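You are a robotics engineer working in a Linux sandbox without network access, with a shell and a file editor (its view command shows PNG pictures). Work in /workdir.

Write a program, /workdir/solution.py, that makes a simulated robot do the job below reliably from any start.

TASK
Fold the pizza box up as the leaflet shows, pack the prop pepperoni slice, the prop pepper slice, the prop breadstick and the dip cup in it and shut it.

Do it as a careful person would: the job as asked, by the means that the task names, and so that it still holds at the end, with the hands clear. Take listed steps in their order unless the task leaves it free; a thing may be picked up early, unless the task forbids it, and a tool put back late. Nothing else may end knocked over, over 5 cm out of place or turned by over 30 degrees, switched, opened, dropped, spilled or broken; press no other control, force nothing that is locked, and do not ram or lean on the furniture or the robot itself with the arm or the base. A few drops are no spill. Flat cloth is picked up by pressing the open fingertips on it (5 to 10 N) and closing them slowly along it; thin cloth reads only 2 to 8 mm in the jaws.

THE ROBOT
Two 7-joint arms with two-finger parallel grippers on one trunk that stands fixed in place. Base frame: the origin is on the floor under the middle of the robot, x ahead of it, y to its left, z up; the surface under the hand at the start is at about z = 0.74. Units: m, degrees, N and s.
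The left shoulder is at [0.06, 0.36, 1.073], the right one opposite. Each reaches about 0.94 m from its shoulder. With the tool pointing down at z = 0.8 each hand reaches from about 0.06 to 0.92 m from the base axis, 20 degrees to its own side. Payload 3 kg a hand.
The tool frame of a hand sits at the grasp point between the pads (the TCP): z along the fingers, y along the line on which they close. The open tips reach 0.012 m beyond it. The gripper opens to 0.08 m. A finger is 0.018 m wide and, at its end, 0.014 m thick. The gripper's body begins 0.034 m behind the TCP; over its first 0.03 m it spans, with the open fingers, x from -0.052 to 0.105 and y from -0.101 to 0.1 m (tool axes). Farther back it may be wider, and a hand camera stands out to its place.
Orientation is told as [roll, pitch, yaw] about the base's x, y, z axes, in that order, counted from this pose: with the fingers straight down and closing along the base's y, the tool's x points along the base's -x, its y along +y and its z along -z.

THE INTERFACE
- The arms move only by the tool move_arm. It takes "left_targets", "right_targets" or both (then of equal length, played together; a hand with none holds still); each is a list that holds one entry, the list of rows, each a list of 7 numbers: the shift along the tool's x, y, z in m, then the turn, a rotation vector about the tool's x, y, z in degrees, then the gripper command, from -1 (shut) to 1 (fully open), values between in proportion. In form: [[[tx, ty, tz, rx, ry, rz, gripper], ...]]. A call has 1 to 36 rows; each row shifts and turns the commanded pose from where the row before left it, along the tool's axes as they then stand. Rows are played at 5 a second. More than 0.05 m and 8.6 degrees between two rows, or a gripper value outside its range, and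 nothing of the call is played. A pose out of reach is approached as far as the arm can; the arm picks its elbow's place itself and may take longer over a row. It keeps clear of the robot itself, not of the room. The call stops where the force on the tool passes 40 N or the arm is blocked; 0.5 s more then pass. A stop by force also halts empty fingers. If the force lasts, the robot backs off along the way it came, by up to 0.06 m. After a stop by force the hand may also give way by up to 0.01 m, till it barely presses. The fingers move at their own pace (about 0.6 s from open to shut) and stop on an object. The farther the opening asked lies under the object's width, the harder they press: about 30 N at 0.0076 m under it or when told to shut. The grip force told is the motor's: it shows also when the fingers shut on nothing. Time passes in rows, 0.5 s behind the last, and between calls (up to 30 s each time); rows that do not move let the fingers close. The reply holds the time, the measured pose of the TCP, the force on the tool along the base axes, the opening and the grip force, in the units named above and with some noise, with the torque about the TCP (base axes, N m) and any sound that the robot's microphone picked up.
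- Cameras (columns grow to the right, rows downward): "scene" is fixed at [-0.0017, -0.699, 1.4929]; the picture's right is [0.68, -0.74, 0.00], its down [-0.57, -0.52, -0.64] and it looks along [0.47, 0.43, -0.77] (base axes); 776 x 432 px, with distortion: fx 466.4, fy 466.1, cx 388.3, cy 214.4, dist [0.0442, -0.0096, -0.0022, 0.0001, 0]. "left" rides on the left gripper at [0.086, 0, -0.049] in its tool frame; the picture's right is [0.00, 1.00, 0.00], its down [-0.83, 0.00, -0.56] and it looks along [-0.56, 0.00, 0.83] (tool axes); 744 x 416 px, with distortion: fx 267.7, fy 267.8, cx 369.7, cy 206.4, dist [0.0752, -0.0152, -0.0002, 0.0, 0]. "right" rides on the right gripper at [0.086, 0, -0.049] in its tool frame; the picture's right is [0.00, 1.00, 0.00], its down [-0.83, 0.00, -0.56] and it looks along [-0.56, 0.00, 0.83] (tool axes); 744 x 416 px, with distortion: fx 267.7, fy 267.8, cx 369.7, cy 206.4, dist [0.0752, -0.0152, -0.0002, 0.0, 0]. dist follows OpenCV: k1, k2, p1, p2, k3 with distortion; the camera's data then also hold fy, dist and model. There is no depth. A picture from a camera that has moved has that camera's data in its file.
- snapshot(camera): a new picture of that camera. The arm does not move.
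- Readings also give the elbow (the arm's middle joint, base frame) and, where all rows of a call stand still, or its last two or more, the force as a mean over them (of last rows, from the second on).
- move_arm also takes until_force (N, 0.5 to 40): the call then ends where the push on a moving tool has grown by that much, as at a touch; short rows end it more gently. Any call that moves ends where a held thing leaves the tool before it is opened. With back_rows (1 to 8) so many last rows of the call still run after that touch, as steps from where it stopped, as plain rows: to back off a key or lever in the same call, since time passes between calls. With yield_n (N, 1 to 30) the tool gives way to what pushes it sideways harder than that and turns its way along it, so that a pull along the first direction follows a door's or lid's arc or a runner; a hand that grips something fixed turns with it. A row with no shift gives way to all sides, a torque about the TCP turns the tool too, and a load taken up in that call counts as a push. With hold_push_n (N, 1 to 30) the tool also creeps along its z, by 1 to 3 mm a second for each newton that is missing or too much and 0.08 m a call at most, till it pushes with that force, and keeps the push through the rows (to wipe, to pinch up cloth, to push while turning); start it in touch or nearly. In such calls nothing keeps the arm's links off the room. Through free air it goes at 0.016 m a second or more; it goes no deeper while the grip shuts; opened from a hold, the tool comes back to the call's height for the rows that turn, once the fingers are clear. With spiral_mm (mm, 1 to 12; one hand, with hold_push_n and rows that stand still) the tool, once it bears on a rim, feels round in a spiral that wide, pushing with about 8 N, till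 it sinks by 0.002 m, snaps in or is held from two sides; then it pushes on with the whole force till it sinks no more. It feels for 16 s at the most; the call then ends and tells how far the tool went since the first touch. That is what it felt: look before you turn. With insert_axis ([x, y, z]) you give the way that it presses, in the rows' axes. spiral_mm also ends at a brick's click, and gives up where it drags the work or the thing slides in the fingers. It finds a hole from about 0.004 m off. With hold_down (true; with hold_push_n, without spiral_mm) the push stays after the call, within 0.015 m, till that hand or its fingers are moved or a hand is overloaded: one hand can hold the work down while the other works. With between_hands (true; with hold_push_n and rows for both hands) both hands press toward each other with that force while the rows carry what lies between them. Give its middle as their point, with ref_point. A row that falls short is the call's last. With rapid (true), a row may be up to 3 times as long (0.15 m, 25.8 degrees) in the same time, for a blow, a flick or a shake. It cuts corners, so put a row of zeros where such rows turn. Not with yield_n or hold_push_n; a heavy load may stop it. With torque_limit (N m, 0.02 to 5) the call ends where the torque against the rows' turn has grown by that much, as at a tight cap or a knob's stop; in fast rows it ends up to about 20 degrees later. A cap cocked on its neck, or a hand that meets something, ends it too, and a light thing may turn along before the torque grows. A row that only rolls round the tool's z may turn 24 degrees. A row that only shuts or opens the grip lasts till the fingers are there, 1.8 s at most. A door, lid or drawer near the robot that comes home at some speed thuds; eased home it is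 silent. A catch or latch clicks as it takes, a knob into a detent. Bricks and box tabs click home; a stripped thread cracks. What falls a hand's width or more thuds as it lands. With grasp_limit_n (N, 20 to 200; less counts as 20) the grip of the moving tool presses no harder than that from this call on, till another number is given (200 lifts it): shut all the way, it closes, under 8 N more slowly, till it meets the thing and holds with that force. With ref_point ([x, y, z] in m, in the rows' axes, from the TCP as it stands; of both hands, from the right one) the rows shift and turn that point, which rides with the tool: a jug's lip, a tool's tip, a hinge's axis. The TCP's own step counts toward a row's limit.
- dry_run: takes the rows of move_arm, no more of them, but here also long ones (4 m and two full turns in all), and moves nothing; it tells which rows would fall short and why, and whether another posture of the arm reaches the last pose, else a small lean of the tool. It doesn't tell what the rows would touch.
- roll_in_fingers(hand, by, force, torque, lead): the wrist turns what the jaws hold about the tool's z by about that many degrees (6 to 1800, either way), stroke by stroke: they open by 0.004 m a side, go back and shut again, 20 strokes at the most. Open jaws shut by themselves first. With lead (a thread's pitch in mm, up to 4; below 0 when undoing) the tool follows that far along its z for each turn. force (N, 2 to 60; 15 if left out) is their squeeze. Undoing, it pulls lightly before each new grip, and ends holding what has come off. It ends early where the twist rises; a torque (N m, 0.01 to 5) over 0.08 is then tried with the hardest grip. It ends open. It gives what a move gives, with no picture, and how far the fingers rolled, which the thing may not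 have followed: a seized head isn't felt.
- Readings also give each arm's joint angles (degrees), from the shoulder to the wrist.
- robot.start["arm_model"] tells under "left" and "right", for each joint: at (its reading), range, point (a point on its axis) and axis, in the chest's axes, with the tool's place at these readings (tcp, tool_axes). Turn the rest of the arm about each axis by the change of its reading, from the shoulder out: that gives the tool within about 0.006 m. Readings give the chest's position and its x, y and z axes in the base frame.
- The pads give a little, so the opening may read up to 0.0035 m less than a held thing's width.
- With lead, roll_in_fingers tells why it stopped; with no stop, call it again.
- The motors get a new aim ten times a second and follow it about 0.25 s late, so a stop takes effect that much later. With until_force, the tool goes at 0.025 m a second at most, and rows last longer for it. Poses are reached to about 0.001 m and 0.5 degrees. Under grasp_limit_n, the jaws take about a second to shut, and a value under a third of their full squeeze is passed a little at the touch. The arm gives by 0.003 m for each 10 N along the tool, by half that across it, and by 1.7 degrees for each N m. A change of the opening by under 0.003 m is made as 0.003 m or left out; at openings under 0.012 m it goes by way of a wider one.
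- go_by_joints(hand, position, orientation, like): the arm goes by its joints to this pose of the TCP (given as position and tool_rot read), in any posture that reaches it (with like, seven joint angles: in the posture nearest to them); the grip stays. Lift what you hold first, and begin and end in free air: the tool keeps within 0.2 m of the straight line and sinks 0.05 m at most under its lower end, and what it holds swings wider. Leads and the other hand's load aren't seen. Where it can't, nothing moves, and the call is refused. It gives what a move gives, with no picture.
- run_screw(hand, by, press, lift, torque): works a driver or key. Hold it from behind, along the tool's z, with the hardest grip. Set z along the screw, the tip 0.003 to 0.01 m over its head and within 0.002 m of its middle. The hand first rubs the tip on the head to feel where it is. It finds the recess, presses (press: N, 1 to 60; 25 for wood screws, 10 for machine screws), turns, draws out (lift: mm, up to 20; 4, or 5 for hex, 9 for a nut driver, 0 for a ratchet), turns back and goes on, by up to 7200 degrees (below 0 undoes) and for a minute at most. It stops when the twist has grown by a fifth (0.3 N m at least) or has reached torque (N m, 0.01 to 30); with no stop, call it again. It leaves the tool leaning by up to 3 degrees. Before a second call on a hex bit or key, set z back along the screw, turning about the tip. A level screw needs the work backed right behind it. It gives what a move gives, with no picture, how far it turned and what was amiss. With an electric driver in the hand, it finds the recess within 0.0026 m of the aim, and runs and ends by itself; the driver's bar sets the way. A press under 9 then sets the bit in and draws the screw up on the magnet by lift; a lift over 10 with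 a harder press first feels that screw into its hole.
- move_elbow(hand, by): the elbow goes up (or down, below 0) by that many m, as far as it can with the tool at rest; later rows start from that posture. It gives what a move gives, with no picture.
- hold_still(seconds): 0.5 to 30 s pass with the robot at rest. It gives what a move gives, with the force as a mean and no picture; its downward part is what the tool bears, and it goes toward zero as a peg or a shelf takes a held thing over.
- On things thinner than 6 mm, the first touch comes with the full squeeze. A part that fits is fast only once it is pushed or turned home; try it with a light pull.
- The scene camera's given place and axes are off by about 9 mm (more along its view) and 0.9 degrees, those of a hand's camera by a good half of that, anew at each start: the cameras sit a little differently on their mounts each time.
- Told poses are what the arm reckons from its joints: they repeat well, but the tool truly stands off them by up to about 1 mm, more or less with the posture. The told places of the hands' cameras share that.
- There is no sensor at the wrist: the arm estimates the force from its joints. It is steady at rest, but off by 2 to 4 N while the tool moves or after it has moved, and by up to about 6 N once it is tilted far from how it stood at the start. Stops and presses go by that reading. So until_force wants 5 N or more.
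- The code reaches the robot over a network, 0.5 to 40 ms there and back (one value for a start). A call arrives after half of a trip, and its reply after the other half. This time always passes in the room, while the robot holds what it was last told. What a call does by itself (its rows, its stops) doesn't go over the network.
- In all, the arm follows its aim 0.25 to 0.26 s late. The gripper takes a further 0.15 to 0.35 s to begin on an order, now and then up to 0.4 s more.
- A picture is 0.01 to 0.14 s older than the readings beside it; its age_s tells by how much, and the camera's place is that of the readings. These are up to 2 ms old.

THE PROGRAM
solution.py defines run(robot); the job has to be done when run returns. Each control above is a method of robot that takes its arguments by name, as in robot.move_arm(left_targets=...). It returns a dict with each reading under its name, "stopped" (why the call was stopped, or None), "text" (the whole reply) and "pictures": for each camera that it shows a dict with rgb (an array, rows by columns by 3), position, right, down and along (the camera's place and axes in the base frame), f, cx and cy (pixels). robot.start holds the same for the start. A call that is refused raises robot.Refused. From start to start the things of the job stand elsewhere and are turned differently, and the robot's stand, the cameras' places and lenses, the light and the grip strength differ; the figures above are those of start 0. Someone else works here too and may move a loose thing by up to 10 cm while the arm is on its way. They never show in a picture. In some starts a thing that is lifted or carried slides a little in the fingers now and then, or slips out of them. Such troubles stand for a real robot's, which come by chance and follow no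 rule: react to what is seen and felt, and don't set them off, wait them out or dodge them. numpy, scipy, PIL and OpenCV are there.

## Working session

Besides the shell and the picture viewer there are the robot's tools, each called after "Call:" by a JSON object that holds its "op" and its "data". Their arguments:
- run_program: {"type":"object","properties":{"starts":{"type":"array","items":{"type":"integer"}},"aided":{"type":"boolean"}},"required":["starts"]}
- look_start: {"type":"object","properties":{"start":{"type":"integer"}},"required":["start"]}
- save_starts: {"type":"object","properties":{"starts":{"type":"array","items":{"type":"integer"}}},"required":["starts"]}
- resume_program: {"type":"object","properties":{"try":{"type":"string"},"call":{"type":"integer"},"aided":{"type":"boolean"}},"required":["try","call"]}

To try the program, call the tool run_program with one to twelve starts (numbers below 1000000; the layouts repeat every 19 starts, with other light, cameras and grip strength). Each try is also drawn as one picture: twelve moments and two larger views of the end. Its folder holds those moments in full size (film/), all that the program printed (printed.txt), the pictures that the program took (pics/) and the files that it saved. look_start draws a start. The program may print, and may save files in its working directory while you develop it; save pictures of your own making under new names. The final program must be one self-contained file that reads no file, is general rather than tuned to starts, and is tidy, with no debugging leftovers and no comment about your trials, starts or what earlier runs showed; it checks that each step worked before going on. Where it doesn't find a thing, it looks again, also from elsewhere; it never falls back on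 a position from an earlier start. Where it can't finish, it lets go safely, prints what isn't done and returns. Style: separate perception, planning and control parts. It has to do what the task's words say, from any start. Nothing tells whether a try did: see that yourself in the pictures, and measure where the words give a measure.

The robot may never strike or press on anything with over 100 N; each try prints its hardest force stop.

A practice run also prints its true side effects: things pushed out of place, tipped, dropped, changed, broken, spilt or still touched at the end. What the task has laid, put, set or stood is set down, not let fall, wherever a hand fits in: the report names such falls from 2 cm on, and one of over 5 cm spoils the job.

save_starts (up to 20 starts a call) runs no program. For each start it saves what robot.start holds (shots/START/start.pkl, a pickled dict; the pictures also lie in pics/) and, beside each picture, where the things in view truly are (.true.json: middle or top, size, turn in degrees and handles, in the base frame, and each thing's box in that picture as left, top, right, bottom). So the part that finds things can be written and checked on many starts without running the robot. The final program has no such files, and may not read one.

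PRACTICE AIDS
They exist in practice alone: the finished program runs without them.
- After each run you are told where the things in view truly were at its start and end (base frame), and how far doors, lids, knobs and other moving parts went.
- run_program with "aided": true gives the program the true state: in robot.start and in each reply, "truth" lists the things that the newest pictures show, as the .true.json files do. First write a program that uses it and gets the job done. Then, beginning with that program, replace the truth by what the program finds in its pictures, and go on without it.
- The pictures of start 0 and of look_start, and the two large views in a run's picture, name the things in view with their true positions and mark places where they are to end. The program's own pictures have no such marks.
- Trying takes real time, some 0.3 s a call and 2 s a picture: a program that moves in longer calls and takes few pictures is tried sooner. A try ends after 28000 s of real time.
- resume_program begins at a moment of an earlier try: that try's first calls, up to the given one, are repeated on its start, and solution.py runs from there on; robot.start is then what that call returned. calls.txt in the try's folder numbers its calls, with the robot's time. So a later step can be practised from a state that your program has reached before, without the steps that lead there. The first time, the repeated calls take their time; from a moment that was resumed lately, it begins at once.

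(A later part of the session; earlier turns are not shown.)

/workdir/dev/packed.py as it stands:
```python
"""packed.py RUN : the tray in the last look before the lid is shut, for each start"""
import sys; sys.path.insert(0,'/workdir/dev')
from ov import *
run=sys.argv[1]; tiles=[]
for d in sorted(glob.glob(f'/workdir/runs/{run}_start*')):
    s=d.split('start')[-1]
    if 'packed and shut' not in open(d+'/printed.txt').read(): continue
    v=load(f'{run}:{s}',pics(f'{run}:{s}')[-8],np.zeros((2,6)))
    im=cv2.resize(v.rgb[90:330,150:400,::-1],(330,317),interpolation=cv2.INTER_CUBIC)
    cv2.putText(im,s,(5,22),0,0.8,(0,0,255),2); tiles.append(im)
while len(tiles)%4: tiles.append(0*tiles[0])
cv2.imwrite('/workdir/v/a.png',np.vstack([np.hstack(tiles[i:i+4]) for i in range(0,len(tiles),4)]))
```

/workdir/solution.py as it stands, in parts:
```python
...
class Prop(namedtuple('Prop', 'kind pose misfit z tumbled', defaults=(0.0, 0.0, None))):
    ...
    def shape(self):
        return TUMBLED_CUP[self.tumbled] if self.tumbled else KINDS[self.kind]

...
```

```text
truly, at the start (base frame, m): pizza box middle [0.643, -0.117, 0.741], turned 150.0 degrees; prop pepperoni slice middle [0.478, 0.217, 0.751], turned 111.0 degrees; pizza box inside top [0.643, -0.119, 0.743], turned 150.0 degrees; prop pepper slice middle [0.646, 0.308, 0.751], turned 128.0 degrees; prop breadstick middle [0.779, 0.35, 0.751], turned -109.0 degrees; dip cup middle [0.541, 0.36, 0.753], turned -30.0 degrees; pizza box right side middle [0.542, -0.058, 0.741], turned to 0.0 degrees (shut 90.0, open 0.0); pizza box right back ear middle [0.481, -0.164, 0.741], turned to 0.0 degrees (shut 90.0, open 0.0); pizza box back wall middle [0.582, -0.223, 0.741], turned to -0.0 degrees (shut 90.0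, open 0.0); pizza box right front ear middle [0.604, 0.047, 0.741], turned to -0.0 degrees (shut 90.0, open 0.0); pizza box front wall middle [0.705, -0.012, 0.741], turned to -0.0 degrees (shut 90.0, open 0.0); pizza box left side middle [0.745, -0.176, 0.741], turned to 0.0 degrees (shut 90.0, open 0.0); pizza box wall top middle [0.719, 0.013, 0.741], turned to -0.0 degrees (shut 90.0, open 0.0); pizza box left back ear middle [0.683, -0.282, 0.741], turned to 0.0 degrees (shut 90.0, open 0.0); pizza box right lid wing middle [0.429, -0.273, 0.741], turned to 0.0 degrees (shut 90.0, open 0.0); pizza box lid middle [0.523, -0.324, 0.741], turned to 0.0 degrees (shut 90.0, open 0.0)
truly, at the end (base frame, m): pizza box middle [0.489, 0.097, 0.741], turned -178.0 degrees; pizza box wall top middle [0.485, 0.19, 0.793], turned to 84.3 degrees (shut 90.0, open 0.0); pizza box right front ear middle [0.423, 0.187, 0.767], turned to 89.6 degrees (shut 90.0, open 0.0); pizza box front wall middle [0.485, 0.193, 0.767], turned to 89.5 degrees (shut 90.0, open 0.0); pizza box inner wall middle [0.485, 0.186, 0.768], turned to 94.8 degrees (shut 90.0, open 0.0); pizza box lid flap middle [0.486, 0.182, 0.765], turned to 85.9 degrees (shut 90.0, open 0.0); pizza box lid middle [0.489, 0.09, 0.789], turned to 94.0 degrees (shut 90.0, open 0.0); pizza box right side middle [0.397, 0.093, 0.767], turned to 89.6 degrees (shut 90.0, open 0.0); pizza box right lid wing middle [0.404, 0.089, 0.769], turned to 94.1 degrees (shut 90.0, open 0.0); pizza box left side middle [0.581, 0.1, 0.767], turned to 89.6 degrees (shut 90.0, open 0.0); pizza box right back ear middle [0.43, 0.001, 0.767], turned to 89.5 degrees (shut 90.0, open 0.0); pizza box back wall middle [0.493, -0.001,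 0.767], turned to 88.0 degrees (shut 90.0, open 0.0)
truly, parts that move: pizza box right side turns from 90 (shut) to 0 (open) degrees: 0 at the start, 0 to 142.9 on the way, 89.6 at the end; pizza box right back ear turns from 90 (shut) to 0 (open) degrees: 0 at the start, -18.7 to 149.7 on the way, 89.5 at the end; pizza box back wall turns from 90 (shut) to 0 (open) degrees: -0 at the start, -0.8 to 90.5 on the way, 88 at the end; pizza box right front ear turns from 90 (shut) to 0 (open) degrees: -0 at the start, -18.7 to 147.9 on the way, 89.6 at the end; pizza box front wall turns from 90 (shut) to 0 (open) degrees: -0 at the start, -0 to 91.2 on the way, 89.5 at the end; pizza box left side turns from 90 (shut) to 0 (open) degrees: 0 at the start, 0 to 146.7 on the way, 89.6 at the end; pizza box wall top turns from 90 (shut) to 0 (open) degrees: -0 at the start, -0 to 98.2 on the way, 84.3 at the end; pizza box left back ear turns from 90 (shut) to 0 (open) degrees: 0 at the start, -27.9 to 149.5 on the way, 89.4 at the end
pack the breadstick: the prop is not where it was seen
The box is folded, packed and shut.

start 232: the program ran to its end; ended at 900 s after 475 calls; force stops 0; side effects: none; picture: runs/129_start232/film.png
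truly, at the start (base frame, m): pizza box middle [0.577, -0.093, 0.741], turned 178.0 degrees; prop pepperoni slice middle [0.571, 0.389, 0.751], turned 32.0 degrees; pizza box inside top [0.577, -0.095, 0.743], turned 178.0 degrees; prop pepper slice middle [0.692, 0.187, 0.751], turned -151.0 degrees; prop breadstick middle [0.502, 0.203, 0.751], turned -101.0 degrees; dip cup middle [0.365, 0.243, 0.753], turned 131.0 degrees; pizza box right side middle [0.46, -0.09, 0.741], turned to 0.0 degrees (shut 90.0, open 0.0); pizza box right front ear middle [0.463, 0.033, 0.741], turned to -0.0 degrees (shut 90.0, open 0.0); pizza box front wall middle [0.58, 0.029, 0.741], turned to -0.0 degrees (shut 90.0, open 0.0); pizza box wall top middle [0.581, 0.058, 0.741], turned to -0.0 degrees (shut 90.0, open 0.0); pizza box right back ear middle [0.457, -0.211, 0.741], turned to 0.0 degrees (shut 90.0, open 0.0); pizza box inner wall middle [0.582, 0.087, 0.741], turned to 0.0 degrees (shut 90.0, open 0.0); pizza box back wall middle [0.574, -0.215, 0.741], turned to -0.0 degrees (shut 90.0, open 0.0); pizza box left side middle [0.694, -0.096, 0.741], turned to 0.0 degrees (shut 90.0, open 0.0); pizza box left front ear middle [0.697, 0.026, 0.741], turned to -0.0 degrees (shut 90.0, open 0.0); pizza box left back ear middle [0.691, -0.218, 0.741], turned to 0.0 degrees (shut 90.0, open 0.0)
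truly, at the end (base frame, m): pizza box wall top middle [0.49, 0.182, 0.793], turned to 84.3 degrees (shut 90.0, open 0.0); pizza box right front ear middle [0.427, 0.182, 0.767], turned to 89.6 degrees (shut 90.0, open 0.0); pizza box front wall middle [0.49, 0.186, 0.767], turned to 89.5 degrees (shut 90.0, open 0.0); pizza box inner wall middle [0.49, 0.179, 0.768], turned to 94.9 degrees (shut 90.0, open 0.0); pizza box lid flap middle [0.49, 0.175, 0.765], turned to 88.1 degrees (shut 90.0, open 0.0); pizza box lid middle [0.491, 0.084, 0.789], turned to 92.1 degrees (shut 90.0, open 0.0); pizza box right lid wing middle [0.405, 0.086, 0.769], turned to 94.6 degrees (shut 90.0, open 0.0); pizza box right side middle [0.399, 0.088, 0.767], turned to 89.4 degrees (shut 90.0, open 0.0); pizza box left side middle [0.582, 0.09, 0.767], turned to 89.4 degrees (shut 90.0, open 0.0); pizza box right back ear middle [0.428, -0.005, 0.767], turned to 89.6 degrees (shut 90.0, open 0.0); pizza box back wall middle [0.491, -0.008, 0.767], turned to 90.0 degrees (shut 90.0, open 0.0)
truly, parts that move: pizza box right side turns from 90 (shut) to 0 (open) degrees: 0 at the start, 0 to 142.5 on the way, 89.4 at the end; pizza box right front ear turns from 90 (shut) to 0 (open) degrees: -0 at the start, -17.8 to 150.1 on the way, 89.6 at the end; pizza box front wall turns from 90 (shut) to 0 (open) degrees: -0 at the start, -0 to 91.2 on the way, 89.5 at the end; pizza box wall top turns from 90 (shut) to 0 (open) degrees: -0 at the start, -0 to 97.8 on the way, 84.3 at the end; pizza box right back ear turns from 90 (shut) to 0 (open) degrees: 0 at the start, -17.7 to 149.4 on the way, 89.6 at the end; pizza box inner wall turns from 90 (shut) to 0 (open) degrees: 0 at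 the start, 0 to 109.1 on the way, 94.9 at the end; pizza box back wall turns from 90 (shut) to 0 (open) degrees: -0 at the start, -0.9 to 90.5 on the way, 90 at the end; pizza box left side turns from 90 (shut) to 0 (open) degrees: 0 at the start, 0 to 146.6 on the way, 89.4 at the end
The box is folded, packed and shut.

start 233: the program ran to its end; ended at 982 s after 525 calls; force stops 0; side effects: none; picture: runs/129_start233/film.png
truly, at the start (base frame, m): pizza box middle [0.52, -0.373, 0.741], turned 148.0 degrees; prop pepperoni slice middle [0.62, 0.169, 0.751], turned 20.0 degrees; pizza box inside top [0.519, -0.375, 0.743], turned 148.0 degrees; prop pepper slice middle [0.586, -0.094, 0.751], turned -122.0 degrees; prop breadstick middle [0.442, 0.077, 0.751], turned 30.0 degrees; dip cup middle [0.687, 0.046, 0.753], turned 55.0 degrees; pizza box front wall middle [0.584, -0.269, 0.741], turned to -0.0 degrees (shut 90.0, open 0.0); pizza box right side middle [0.42, -0.312, 0.741], turned to 0.0 degrees (shut 90.0, open 0.0); pizza box wall top middle [0.599, -0.245, 0.741], turned to -0.0 degrees (shut 90.0, open 0.0); pizza box left side middle [0.619, -0.435, 0.741], turned to 0.0 degrees (shut 90.0, open 0.0); pizza box right front ear middle [0.484, -0.208, 0.741], turned to -0.0 degrees (shut 90.0, open 0.0); pizza box back wall middle [0.455, -0.477, 0.741], turned to -0.0 degrees (shut 90.0, open 0.0); pizza box inner wall middle [0.614, -0.221, 0.741], turned to 0.0 degrees (shut 90.0, open 0.0); pizza box left front ear middle [0.683, -0.331, 0.741], turned to -0.0 degrees (shut 90.0, open 0.0); pizza box right back ear middle [0.356, -0.416, 0.741], turned to 0.0 degrees (shut 90.0, open 0.0); pizza box left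 back ear middle [0.555, -0.538, 0.741], turned to 0.0 degrees (shut 90.0, open 0.0)
truly, at the end (base frame, m): pizza box middle [0.488, 0.09, 0.741], turned -178.0 degrees; pizza box wall top middle [0.485, 0.184, 0.793], turned to 85.1 degrees (shut 90.0, open 0.0); pizza box front wall middle [0.485, 0.187, 0.767], turned to 89.5 degrees (shut 90.0, open 0.0); pizza box inner wall middle [0.485, 0.18, 0.768], turned to 94.0 degrees (shut 90.0, open 0.0); pizza box lid flap middle [0.486, 0.175, 0.766], turned to 85.9 degrees (shut 90.0, open 0.0); pizza box lid middle [0.489, 0.083, 0.79], turned to 93.9 degrees (shut 90.0, open 0.0); pizza box right side middle [0.397, 0.087, 0.767], turned to 89.6 degrees (shut 90.0, open 0.0); pizza box right lid wing middle [0.403, 0.083, 0.77], turned to 94.0 degrees (shut 90.0, open 0.0); pizza box left lid wing middle [0.574, 0.089, 0.77], turned to 94.1 degrees (shut 90.0, open 0.0); pizza box left side middle [0.58, 0.093, 0.767], turned to 89.5 degrees (shut 90.0, open 0.0); pizza box right back ear middle [0.428, -0.005, 0.767], turned to 89.5 degrees (shut 90.0, open 0.0); pizza box back wall middle [0.491, -0.008, 0.767], turned to 87.8 degrees (shut 90.0, open 0.0)
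truly, parts that move: pizza box front wall turns from 90 (shut) to 0 (open) degrees: -0 at the start, -0 to 91.2 on the way, 89.5 at the end; pizza box right side turns from 90 (shut) to 0 (open) degrees: 0 at the start, 0 to 142.5 on the way, 89.6 at the end; pizza box wall top turns from 90 (shut) to 0 (open) degrees: -0 at the start, -0 to 98.2 on the way, 85.1 at the end; pizza box left side turns from 90 (shut) to 0 (open) degrees: 0 at the start, 0 to 146.8 on the way, 89.5 at the end; pizza box right front ear turns from 90 (shut) to 0 (open) degrees: -0 at the start, -17.6 to 149.8 on the way, 89.6 at the end; pizza box back wall turns from 90 (shut) to 0 (open) degrees: -0 at the start, -0.9 to 90.5 on the way, 87.8 at the end; pizza box inner wall turns from 90 (shut) to 0 (open) degrees: 0 at the start, 0 to 109.3 on the way, 94 at the end; pizza box left front ear turns from 90 (shut) to 0 (open) degrees: -0 at the start, -27.9 to 150 on the way, 89.6 at the end
clear the props away: the prop is not where it was seen
The box is folded, packed and shut.

start 234: the program ran to its end; ended at 1006 s after 535 calls; force stops 0; side effects: none; picture: runs/129_start234/film.png
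truly, at the start (base frame, m): pizza box middle [0.645, -0.218, 0.741], turned 179.0 degrees; prop pepperoni slice middle [0.489, 0.01, 0.751], turned -38.0 degrees; pizza box inside top [0.645, -0.22, 0.743], turned 179.0 degrees; prop pepper slice middle [0.884, 0.08, 0.751], turned -9.0 degrees; prop breadstick middle [0.602, 0.091, 0.751], turned 55.0 degrees; dip cup middle [0.72, 0.073, 0.753], turned -36.0 degrees; pizza box right side middle [0.528, -0.216, 0.741], turned to 0.0 degrees (shut 90.0, open 0.0); pizza box right back ear middle [0.526, -0.338, 0.741], turned to 0.0 degrees (shut 90.0, open 0.0); pizza box right front ear middle [0.53, -0.094, 0.741], turned to -0.0 degrees (shut 90.0, open 0.0); pizza box back wall middle [0.643, -0.34, 0.741], turned to -0.0 degrees (shut 90.0, open 0.0); pizza box front wall middle [0.647, -0.096, 0.741], turned to -0.0 degrees (shut 90.0, open 0.0); pizza box wall top middle [0.648, -0.067, 0.741], turned to -0.0 degrees (shut 90.0, open 0.0); pizza box inner wall middle [0.648, -0.039, 0.741], turned to 0.0 degrees (shut 90.0, open 0.0); pizza box right lid wing middle [0.534, -0.459, 0.741], turned to 0.0 degrees (shut 90.0, open 0.0); pizza box left side middle [0.762, -0.22, 0.741], turned to 0.0 degrees (shut 90.0, open 0.0); pizza box lid middle [0.641, -0.457, 0.741], turned to 0.0 degrees (shut 90.0, open 0.0)
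truly, at the end (base frame, m): pizza box wall top middle [0.486, 0.185, 0.793], turned to 84.0 degrees (shut 90.0, open 0.0); pizza box right front ear middle [0.423, 0.182, 0.767], turned to 89.6 degrees (shut 90.0, open 0.0); pizza box front wall middle [0.486, 0.188, 0.767], turned to 89.5 degrees (shut 90.0, open 0.0); pizza box inner wall middle [0.486, 0.181, 0.768], turned to 95.2 degrees (shut 90.0, open 0.0); pizza box lid flap middle [0.486, 0.177, 0.765], turned to 88.1 degrees (shut 90.0, open 0.0); pizza box lid middle [0.489, 0.086, 0.789], turned to 92.1 degrees (shut 90.0, open 0.0); pizza box right lid wing middle [0.404, 0.086, 0.769], turned to 94.5 degrees (shut 90.0, open 0.0); pizza box right side middle [0.397, 0.088, 0.767], turned to 89.4 degrees (shut 90.0, open 0.0); pizza box left side middle [0.581, 0.094, 0.767], turned to 89.5 degrees (shut 90.0, open 0.0); pizza box right back ear middle [0.429, -0.004, 0.767], turned to 89.6 degrees (shut 90.0, open 0.0); pizza box back wall middle [0.492, -0.005, 0.767], turned to 90.0 degrees (shut 90.0, open 0.0)
truly, parts that move: pizza box right side turns from 90 (shut) to 0 (open) degrees: 0 at the start, 0 to 142.1 on the way, 89.4 at the end; pizza box right back ear turns from 90 (shut) to 0 (open) degrees: 0 at the start, -16.6 to 151 on the way, 89.6 at the end; pizza box right front ear turns from 90 (shut) to 0 (open) degrees: -0 at the start, -16.7 to 151.1 on the way, 89.6 at the end; pizza box back wall turns from 90 (shut) to 0 (open) degrees: -0 at the start, -0.9 to 90.5 on the way, 90 at the end; pizza box front wall turns from 90 (shut) to 0 (open) degrees: -0 at the start, -0 to 91.2 on the way, 89.5 at the end; pizza box wall top turns from 90 (shut) to 0 (open) degrees: -0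 at the start, -0 to 97.7 on the way, 84 at the end; pizza box inner wall turns from 90 (shut) to 0 (open) degrees: 0 at the start, 0 to 109.2 on the way, 95.2 at the end; pizza box right lid wing turns from 90 (shut) to 0 (open) degrees: 0 at the start, 0 to 158.7 on the way, 94.5 at the end
The box is folded, packed and shut.

start 235: the program ran to its end; ended at 876 s after 459 calls; force stops 0; side effects: none; picture: runs/129_start235/film.png
truly, at the start (base frame, m): pizza box middle [0.631, -0.15, 0.741], turned -178.0 degrees; prop pepperoni slice middle [0.604, 0.209, 0.751], turned -155.0 degrees; pizza box inside top [0.631, -0.151, 0.743], turned -178.0 degrees; prop pepper slice middle [0.715, 0.135, 0.751], turned -155.0 degrees; prop breadstick middle [0.464, 0.268, 0.751], turned 82.0 degrees; dip cup middle [0.711, 0.286, 0.753], turned -162.0 degrees; pizza box right side middle [0.514, -0.154, 0.741], turned to 0.0 degrees (shut 90.0, open 0.0); pizza box front wall middle [0.627, -0.028, 0.741], turned to -0.0 degrees (shut 90.0, open 0.0); pizza box left side middle [0.748, -0.146, 0.741], turned to 0.0 degrees (shut 90.0, open 0.0); pizza box back wall middle [0.635, -0.272, 0.741], turned to -0.0 degrees (shut 90.0, open 0.0); pizza box wall top middle [0.626, 0.001, 0.741], turned to -0.0 degrees (shut 90.0, open 0.0); pizza box right front ear middle [0.51, -0.031, 0.741], turned to -0.0 degrees (shut 90.0, open 0.0); pizza box inner wall middle [0.625, 0.03, 0.741], turned to 0.0 degrees (shut 90.0, open 0.0); pizza box right back ear middle [0.518, -0.275, 0.741], turned to 0.0 degrees (shut 90.0, open 0.0); pizza box left front ear middle [0.744, -0.023, 0.741], turned to -0.0 degrees (shut 90.0, open 0.0); pizza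 box left back ear middle [0.752, -0.268, 0.741], turned to 0.0 degrees (shut 90.0, open 0.0)
truly, at the end (base frame, m): pizza box middle [0.49, 0.094, 0.741], turned -178.0 degrees; pizza box wall top middle [0.486, 0.187, 0.793], turned to 83.8 degrees (shut 90.0, open 0.0); pizza box right front ear middle [0.424, 0.185, 0.767], turned to 89.6 degrees (shut 90.0, open 0.0); pizza box front wall middle [0.486, 0.191, 0.767], turned to 89.5 degrees (shut 90.0, open 0.0); pizza box inner wall middle [0.486, 0.183, 0.768], turned to 95.4 degrees (shut 90.0, open 0.0); pizza box lid flap middle [0.486, 0.179, 0.765], turned to 85.4 degrees (shut 90.0, open 0.0); pizza box lid middle [0.49, 0.087, 0.789], turned to 94.4 degrees (shut 90.0, open 0.0); pizza box right side middle [0.398, 0.09, 0.767], turned to 89.6 degrees (shut 90.0, open 0.0); pizza box right lid wing middle [0.405, 0.086, 0.769], turned to 95.6 degrees (shut 90.0, open 0.0); pizza box left lid wing middle [0.576, 0.093, 0.769], turned to 92.9 degrees (shut 90.0, open 0.0); pizza box left side middle [0.581, 0.097, 0.767], turned to 89.6 degrees (shut 90.0, open 0.0); pizza box right back ear middle [0.431, -0.002, 0.767], turned to 89.5 degrees (shut 90.0, open 0.0); pizza box back wall middle [0.494, -0.004, 0.767], turned to 87.7 degrees (shut 90.0, open 0.0)
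truly, parts that move: pizza box right side turns from 90 (shut) to 0 (open) degrees: 0 at the start, 0 to 142.8 on the way, 89.6 at the end; pizza box front wall turns from 90 (shut) to 0 (open) degrees: -0 at the start, -0 to 91.2 on the way, 89.5 at the end; pizza box left side turns from 90 (shut) to 0 (open) degrees: 0 at the start, 0 to 146.6 on the way, 89.6 at the end; pizza box back wall turns from 90 (shut) to 0 (open) degrees: -0 at the start, -0.9 to 90.5 on the way, 87.7 at the end; pizza box wall top turns from 90 (shut) to 0 (open) degrees: -0 at the start, -0 to 98.1 on the way, 83.8 at the end; pizza box right front ear turns from 90 (shut) to 0 (open) degrees: -0 at the start, -18.4 to 147.6 on the way, 89.6 at the end; pizza box inner wall turns from 90 (shut) to 0 (open) degrees: 0 at the start, 0 to 108.7 on the way, 95.4 at the end; pizza box right back ear turns from 90 (shut) to 0 (open) degrees: 0 at the start, -18.4 to 149.5 on the way, 89.5 at the end
The box is folded, packed and shut.

start 236: the program ran to its end; ended at 994 s after 527 calls; force stops 0; side effects: none; picture: runs/129_start236/film.png
truly, at the start (base frame, m): pizza box middle [0.645, -0.125, 0.741], turned -146.0 degrees; prop pepperoni slice middle [0.64, 0.156, 0.751], turned -128.0 degrees; pizza box inside top [0.646, -0.127, 0.743], turned -146.0 degrees; prop pepper slice middle [0.849, 0.175, 0.751], turned -16.0 degrees; prop breadstick middle [0.827, 0.062, 0.751], turned -27.0 degrees; dip cup middle [0.76, 0.222, 0.753], turned -15.0 degrees; pizza box right back ear middle [0.616, -0.291, 0.741], turned to 0.0 degrees (shut 90.0, open 0.0); pizza box right side middle [0.548, -0.19, 0.741], turned to 0.0 degrees (shut 90.0, open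 0.0); pizza box inner wall middle [0.546, 0.024, 0.741], turned to 0.0 degrees (shut 90.0, open 0.0); pizza box back wall middle [0.713, -0.227, 0.741], turned to -0.0 degrees (shut 90.0, open 0.0); pizza box right lid wing middle [0.691, -0.386, 0.741], turned to 0.0 degrees (shut 90.0, open 0.0); pizza box wall top middle [0.561, 0.001, 0.741], turned to 0.0 degrees (shut 90.0, open 0.0); pizza box lid middle [0.778, -0.324, 0.741], turned to 0.0 degrees (shut 90.0, open 0.0); pizza box left front ear middle [0.675, 0.042, 0.741], turned to -0.0 degrees (shut 90.0, open 0.0); pizza box front wall middle [0.577, -0.023, 0.741], turned to -0.0 degrees (shut 90.0, open 0.0); pizza box right front ear middle [0.48, -0.088, 0.741], turned to -0.0 degrees (shut 90.0, open 0.0)
truly, at the end (base frame, m): pizza box middle [0.489, 0.096, 0.741], turned -178.0 degrees; pizza box wall top middle [0.486, 0.189, 0.793], turned to 84.5 degrees (shut 90.0, open 0.0); pizza box right front ear middle [0.423, 0.187, 0.767], turned to 89.6 degrees (shut 90.0, open 0.0); pizza box front wall middle [0.486, 0.193, 0.767], turned to 89.5 degrees (shut 90.0, open 0.0); pizza box inner wall middle [0.486, 0.186, 0.768], turned to 94.7 degrees (shut 90.0, open 0.0); pizza box lid flap middle [0.486, 0.181, 0.766], turned to 86.1 degrees (shut 90.0, open 0.0); pizza box lid middle [0.49, 0.089, 0.79], turned to 93.8 degrees (shut 90.0, open 0.0); pizza box right side middle [0.398, 0.092, 0.767], turned to 89.6 degrees (shut 90.0, open 0.0); pizza box right lid wing middle [0.404, 0.089, 0.769], turned to 95.3 degrees (shut 90.0, open 0.0); pizza box left side middle [0.581, 0.099, 0.767], turned to 89.5 degrees (shut 90.0, open 0.0); pizza box right back ear middle [0.43, 0.0, 0.767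], turned to 89.5 degrees (shut 90.0, open 0.0); pizza box back wall middle [0.493, -0.002, 0.767], turned to 88.0 degrees (shut 90.0, open 0.0)
truly, parts that move: pizza box right back ear turns from 90 (shut) to 0 (open) degrees: 0 at the start, -18.4 to 149.3 on the way, 89.5 at the end; pizza box right side turns from 90 (shut) to 0 (open) degrees: 0 at the start, 0 to 142.8 on the way, 89.6 at the end; pizza box inner wall turns from 90 (shut) to 0 (open) degrees: 0 at the start, 0 to 104.6 on the way, 94.7 at the end; pizza box back wall turns from 90 (shut) to 0 (open) degrees: -0 at the start, -0.8 to 90.5 on the way, 88 at the end; pizza box right lid wing turns from 90 (shut) to 0 (open) degrees: 0 at the start, 0 to 159.9 on the way, 95.3 at the end; pizza box wall top turns from 90 (shut) to 0 (open) degrees: 0 at the start, 0 to 98.3 on the way, 84.5 at the end; pizza box lid turns from 90 (shut) to 0 (open) degrees: 0 at the start, -1.6 to 93.8 on the way, 93.8 at the end; pizza box left front ear turns from 90 (shut) to 0 (open) degrees: -0 at the start, -27.4 to 146.8 on the way, 89.6 at the end
The box is folded, packed and shut.
```

```bash
cd /workdir && cmp solution.py dev/final_129.py && echo same && python dev/packed.py 129 && wc -l solution.py
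```

```text
same
2101 solution.py
```

View /workdir/v/a.png

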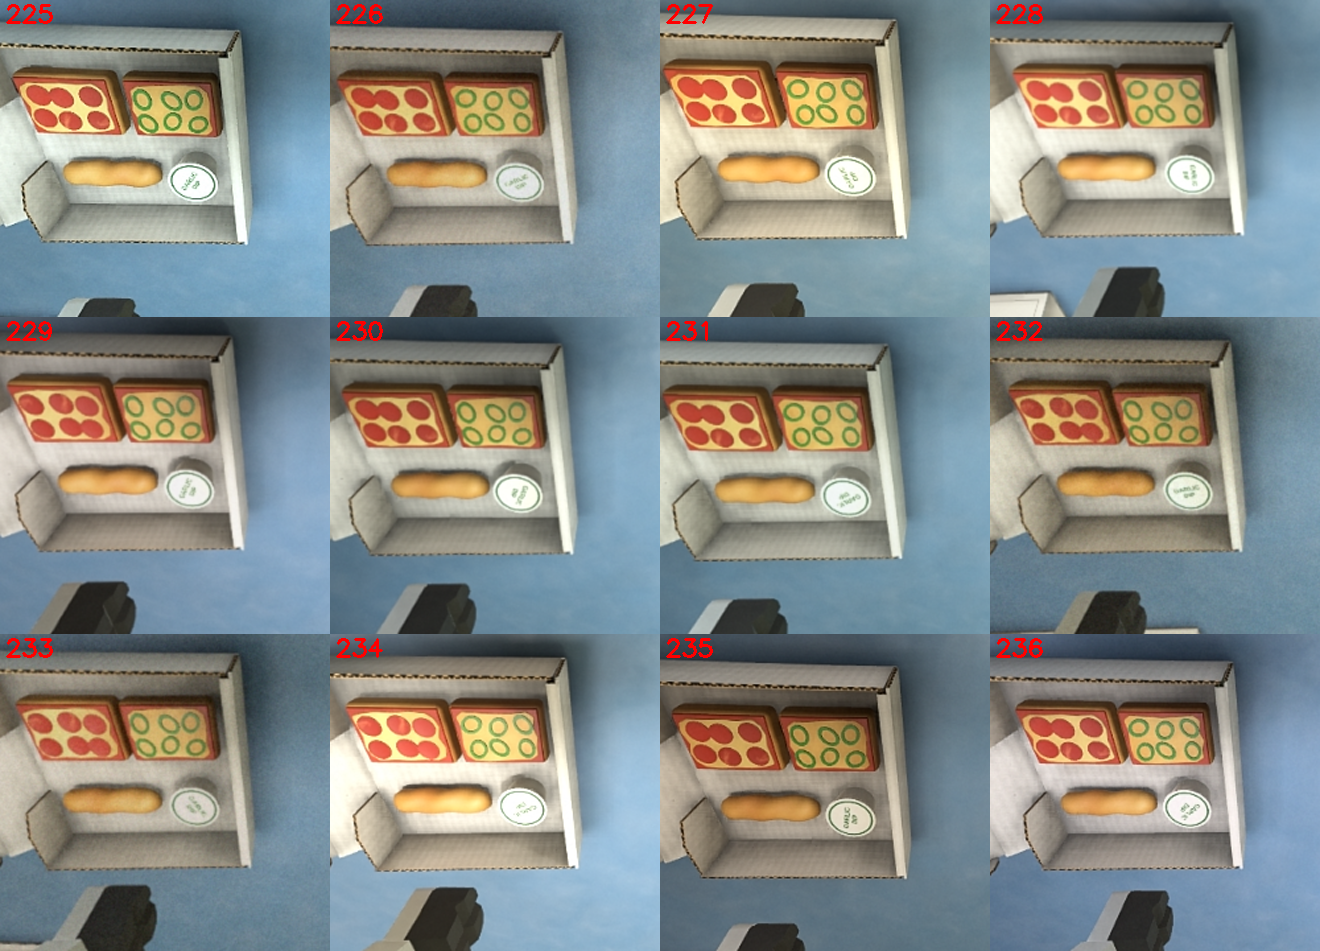

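```bash
cd /workdir && grep -nE "open\(|imread|imwrite|np\.load|np\.save|pickle|truth|\.save\(|start [0-9]+|trial|earlier run|debug|TODO" solution.py; python -m pyflakes solution.py 2>&1 | head; grep -nE "^(import|from) " solution.py; ls -d */129_* 2>/dev/null | head -30; d=$(ls -d */129_* | grep -v png | head -1); ls $d $d/film; for d in $(ls -d */129_* | grep -v png); do echo "== $d"; cat $d/printed.txt | tail -6; done
```

```text
python3.13: No module named pyflakes
10:from collections import namedtuple
12:import cv2
13:import numpy as np
14:from scipy.optimize import least_squares
15:from scipy.spatial.transform import Rotation
runs/129_start225
runs/129_start226
runs/129_start227
runs/129_start228
runs/129_start229
runs/129_start230
runs/129_start231
runs/129_start232
runs/129_start233
runs/129_start234
runs/129_start235
runs/129_start236
runs/129_start225:
calls.txt
film
film.png
pics
printed.txt
solution.py

runs/129_start225/film:
00_0s.png
01_37s.png
02_76s.png
03_122s.png
04_179s.png
05_247s.png
06_386s.png
07_533s.png
08_699s.png
09_821s.png
10_965s.png
11_1114s.png
== runs/129_start225
pack the pepperoni slice: the prop is not where it was seen
The box is folded, packed and shut.
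== runs/129_start226
pack the pepperoni slice: stopped in row 4 (left hand): the held thing left the tool; the commanded pose is now the measured one
pack the pepperoni slice: the prop is not where it was seen
The box is folded, packed and shut.
== runs/129_start227
The box is folded, packed and shut.
== runs/129_start228
clear the props away: the prop is not where it was seen
The box is folded, packed and shut.
== runs/129_start229
The box is folded, packed and shut.
== runs/129_start230
clear the props away: stopped in row 13 (left hand): the held thing left the tool; the commanded pose is now the measured one
pack the pepper slice: stopped in row 4 (left hand): the held thing left the tool; the commanded pose is now the measured one
The box is folded, packed and shut.
== runs/129_start231
pack the breadstick: the prop is not where it was seen
The box is folded, packed and shut.
== runs/129_start232
The box is folded, packed and shut.
== runs/129_start233
clear the props away: the prop is not where it was seen
The box is folded, packed and shut.
== runs/129_start234
The box is folded, packed and shut.
== runs/129_start235
The box is folded, packed and shut.
== runs/129_start236
The box is folded, packed and shut.
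```

```bash
cd /workdir && cmp runs/129_start236/solution.py solution.py && echo identical; python - <<'E'
import cv2, glob, numpy as np
ims=[]
for s in range(225,237):
    f=sorted(glob.glob(f'runs/129_start{s}/film/*.png'))[-1]
    im=cv2.imread(f); print(s,f,im.shape)
    im=cv2.resize(im,(560,int(560*im.shape[0]/im.shape[1])))
    cv2.putText(im,str(s),(4,22),0,0.8,(0,0,255),2)
    ims.append(im)
cv2.imwrite('v/ends129.png',np.vstack([np.hstack(ims[i:i+3]) for i in range(0,12,3)]))
E
```

```text
identical
225 runs/129_start225/film/11_1114s.png (400, 640, 3)
226 runs/129_start226/film/11_948s.png (400, 640, 3)
227 runs/129_start227/film/11_903s.png (400, 640, 3)
228 runs/129_start228/film/11_1015s.png (400, 640, 3)
229 runs/129_start229/film/11_930s.png (400, 640, 3)
230 runs/129_start230/film/11_978s.png (400, 640, 3)
231 runs/129_start231/film/11_923s.png (400, 640, 3)
232 runs/129_start232/film/11_900s.png (400, 640, 3)
233 runs/129_start233/film/11_982s.png (400, 640, 3)
234 runs/129_start234/film/11_1006s.png (400, 640, 3)
235 runs/129_start235/film/11_876s.png (400, 640, 3)
236 runs/129_start236/film/11_994s.png (400, 640, 3)
```

View /workdir/v/ends129.png

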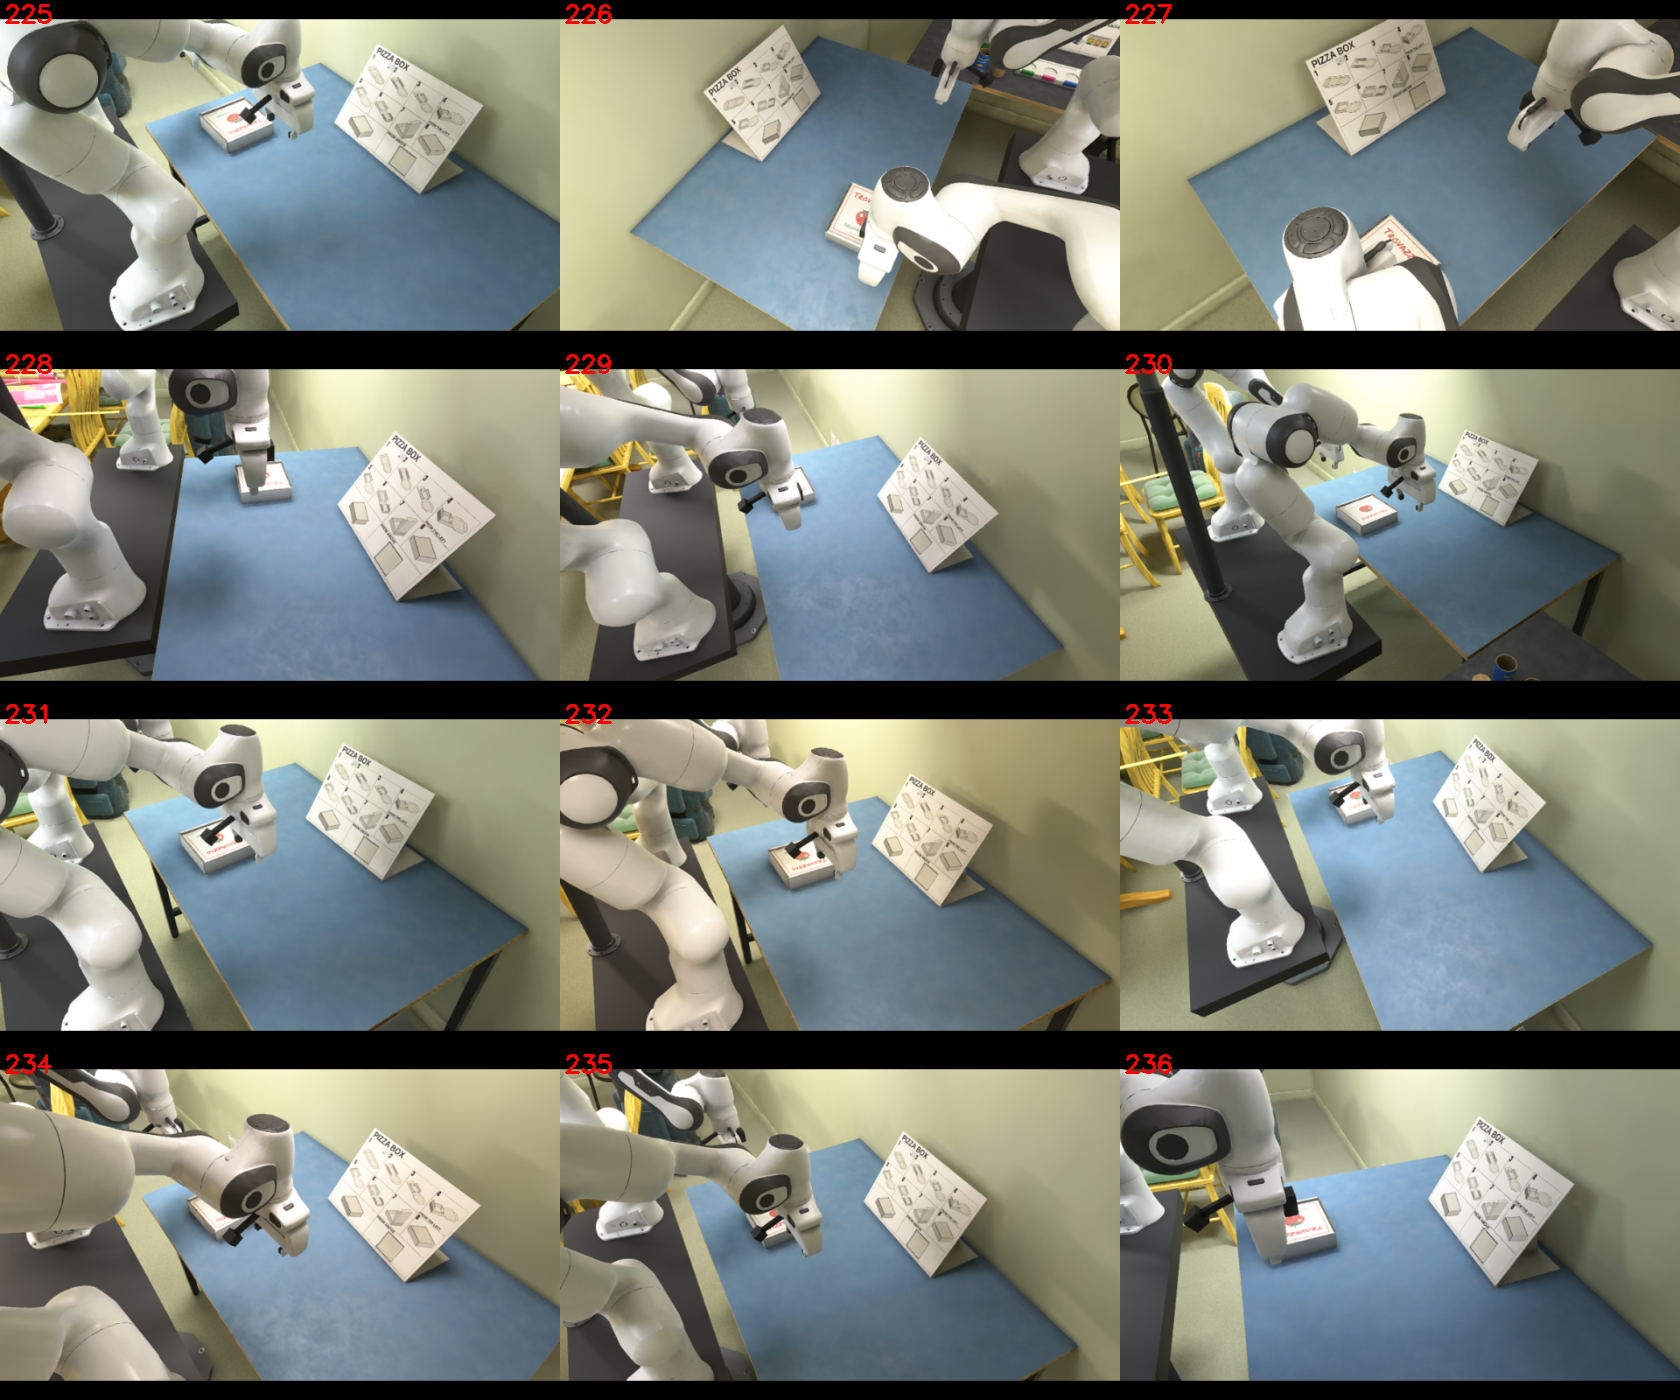

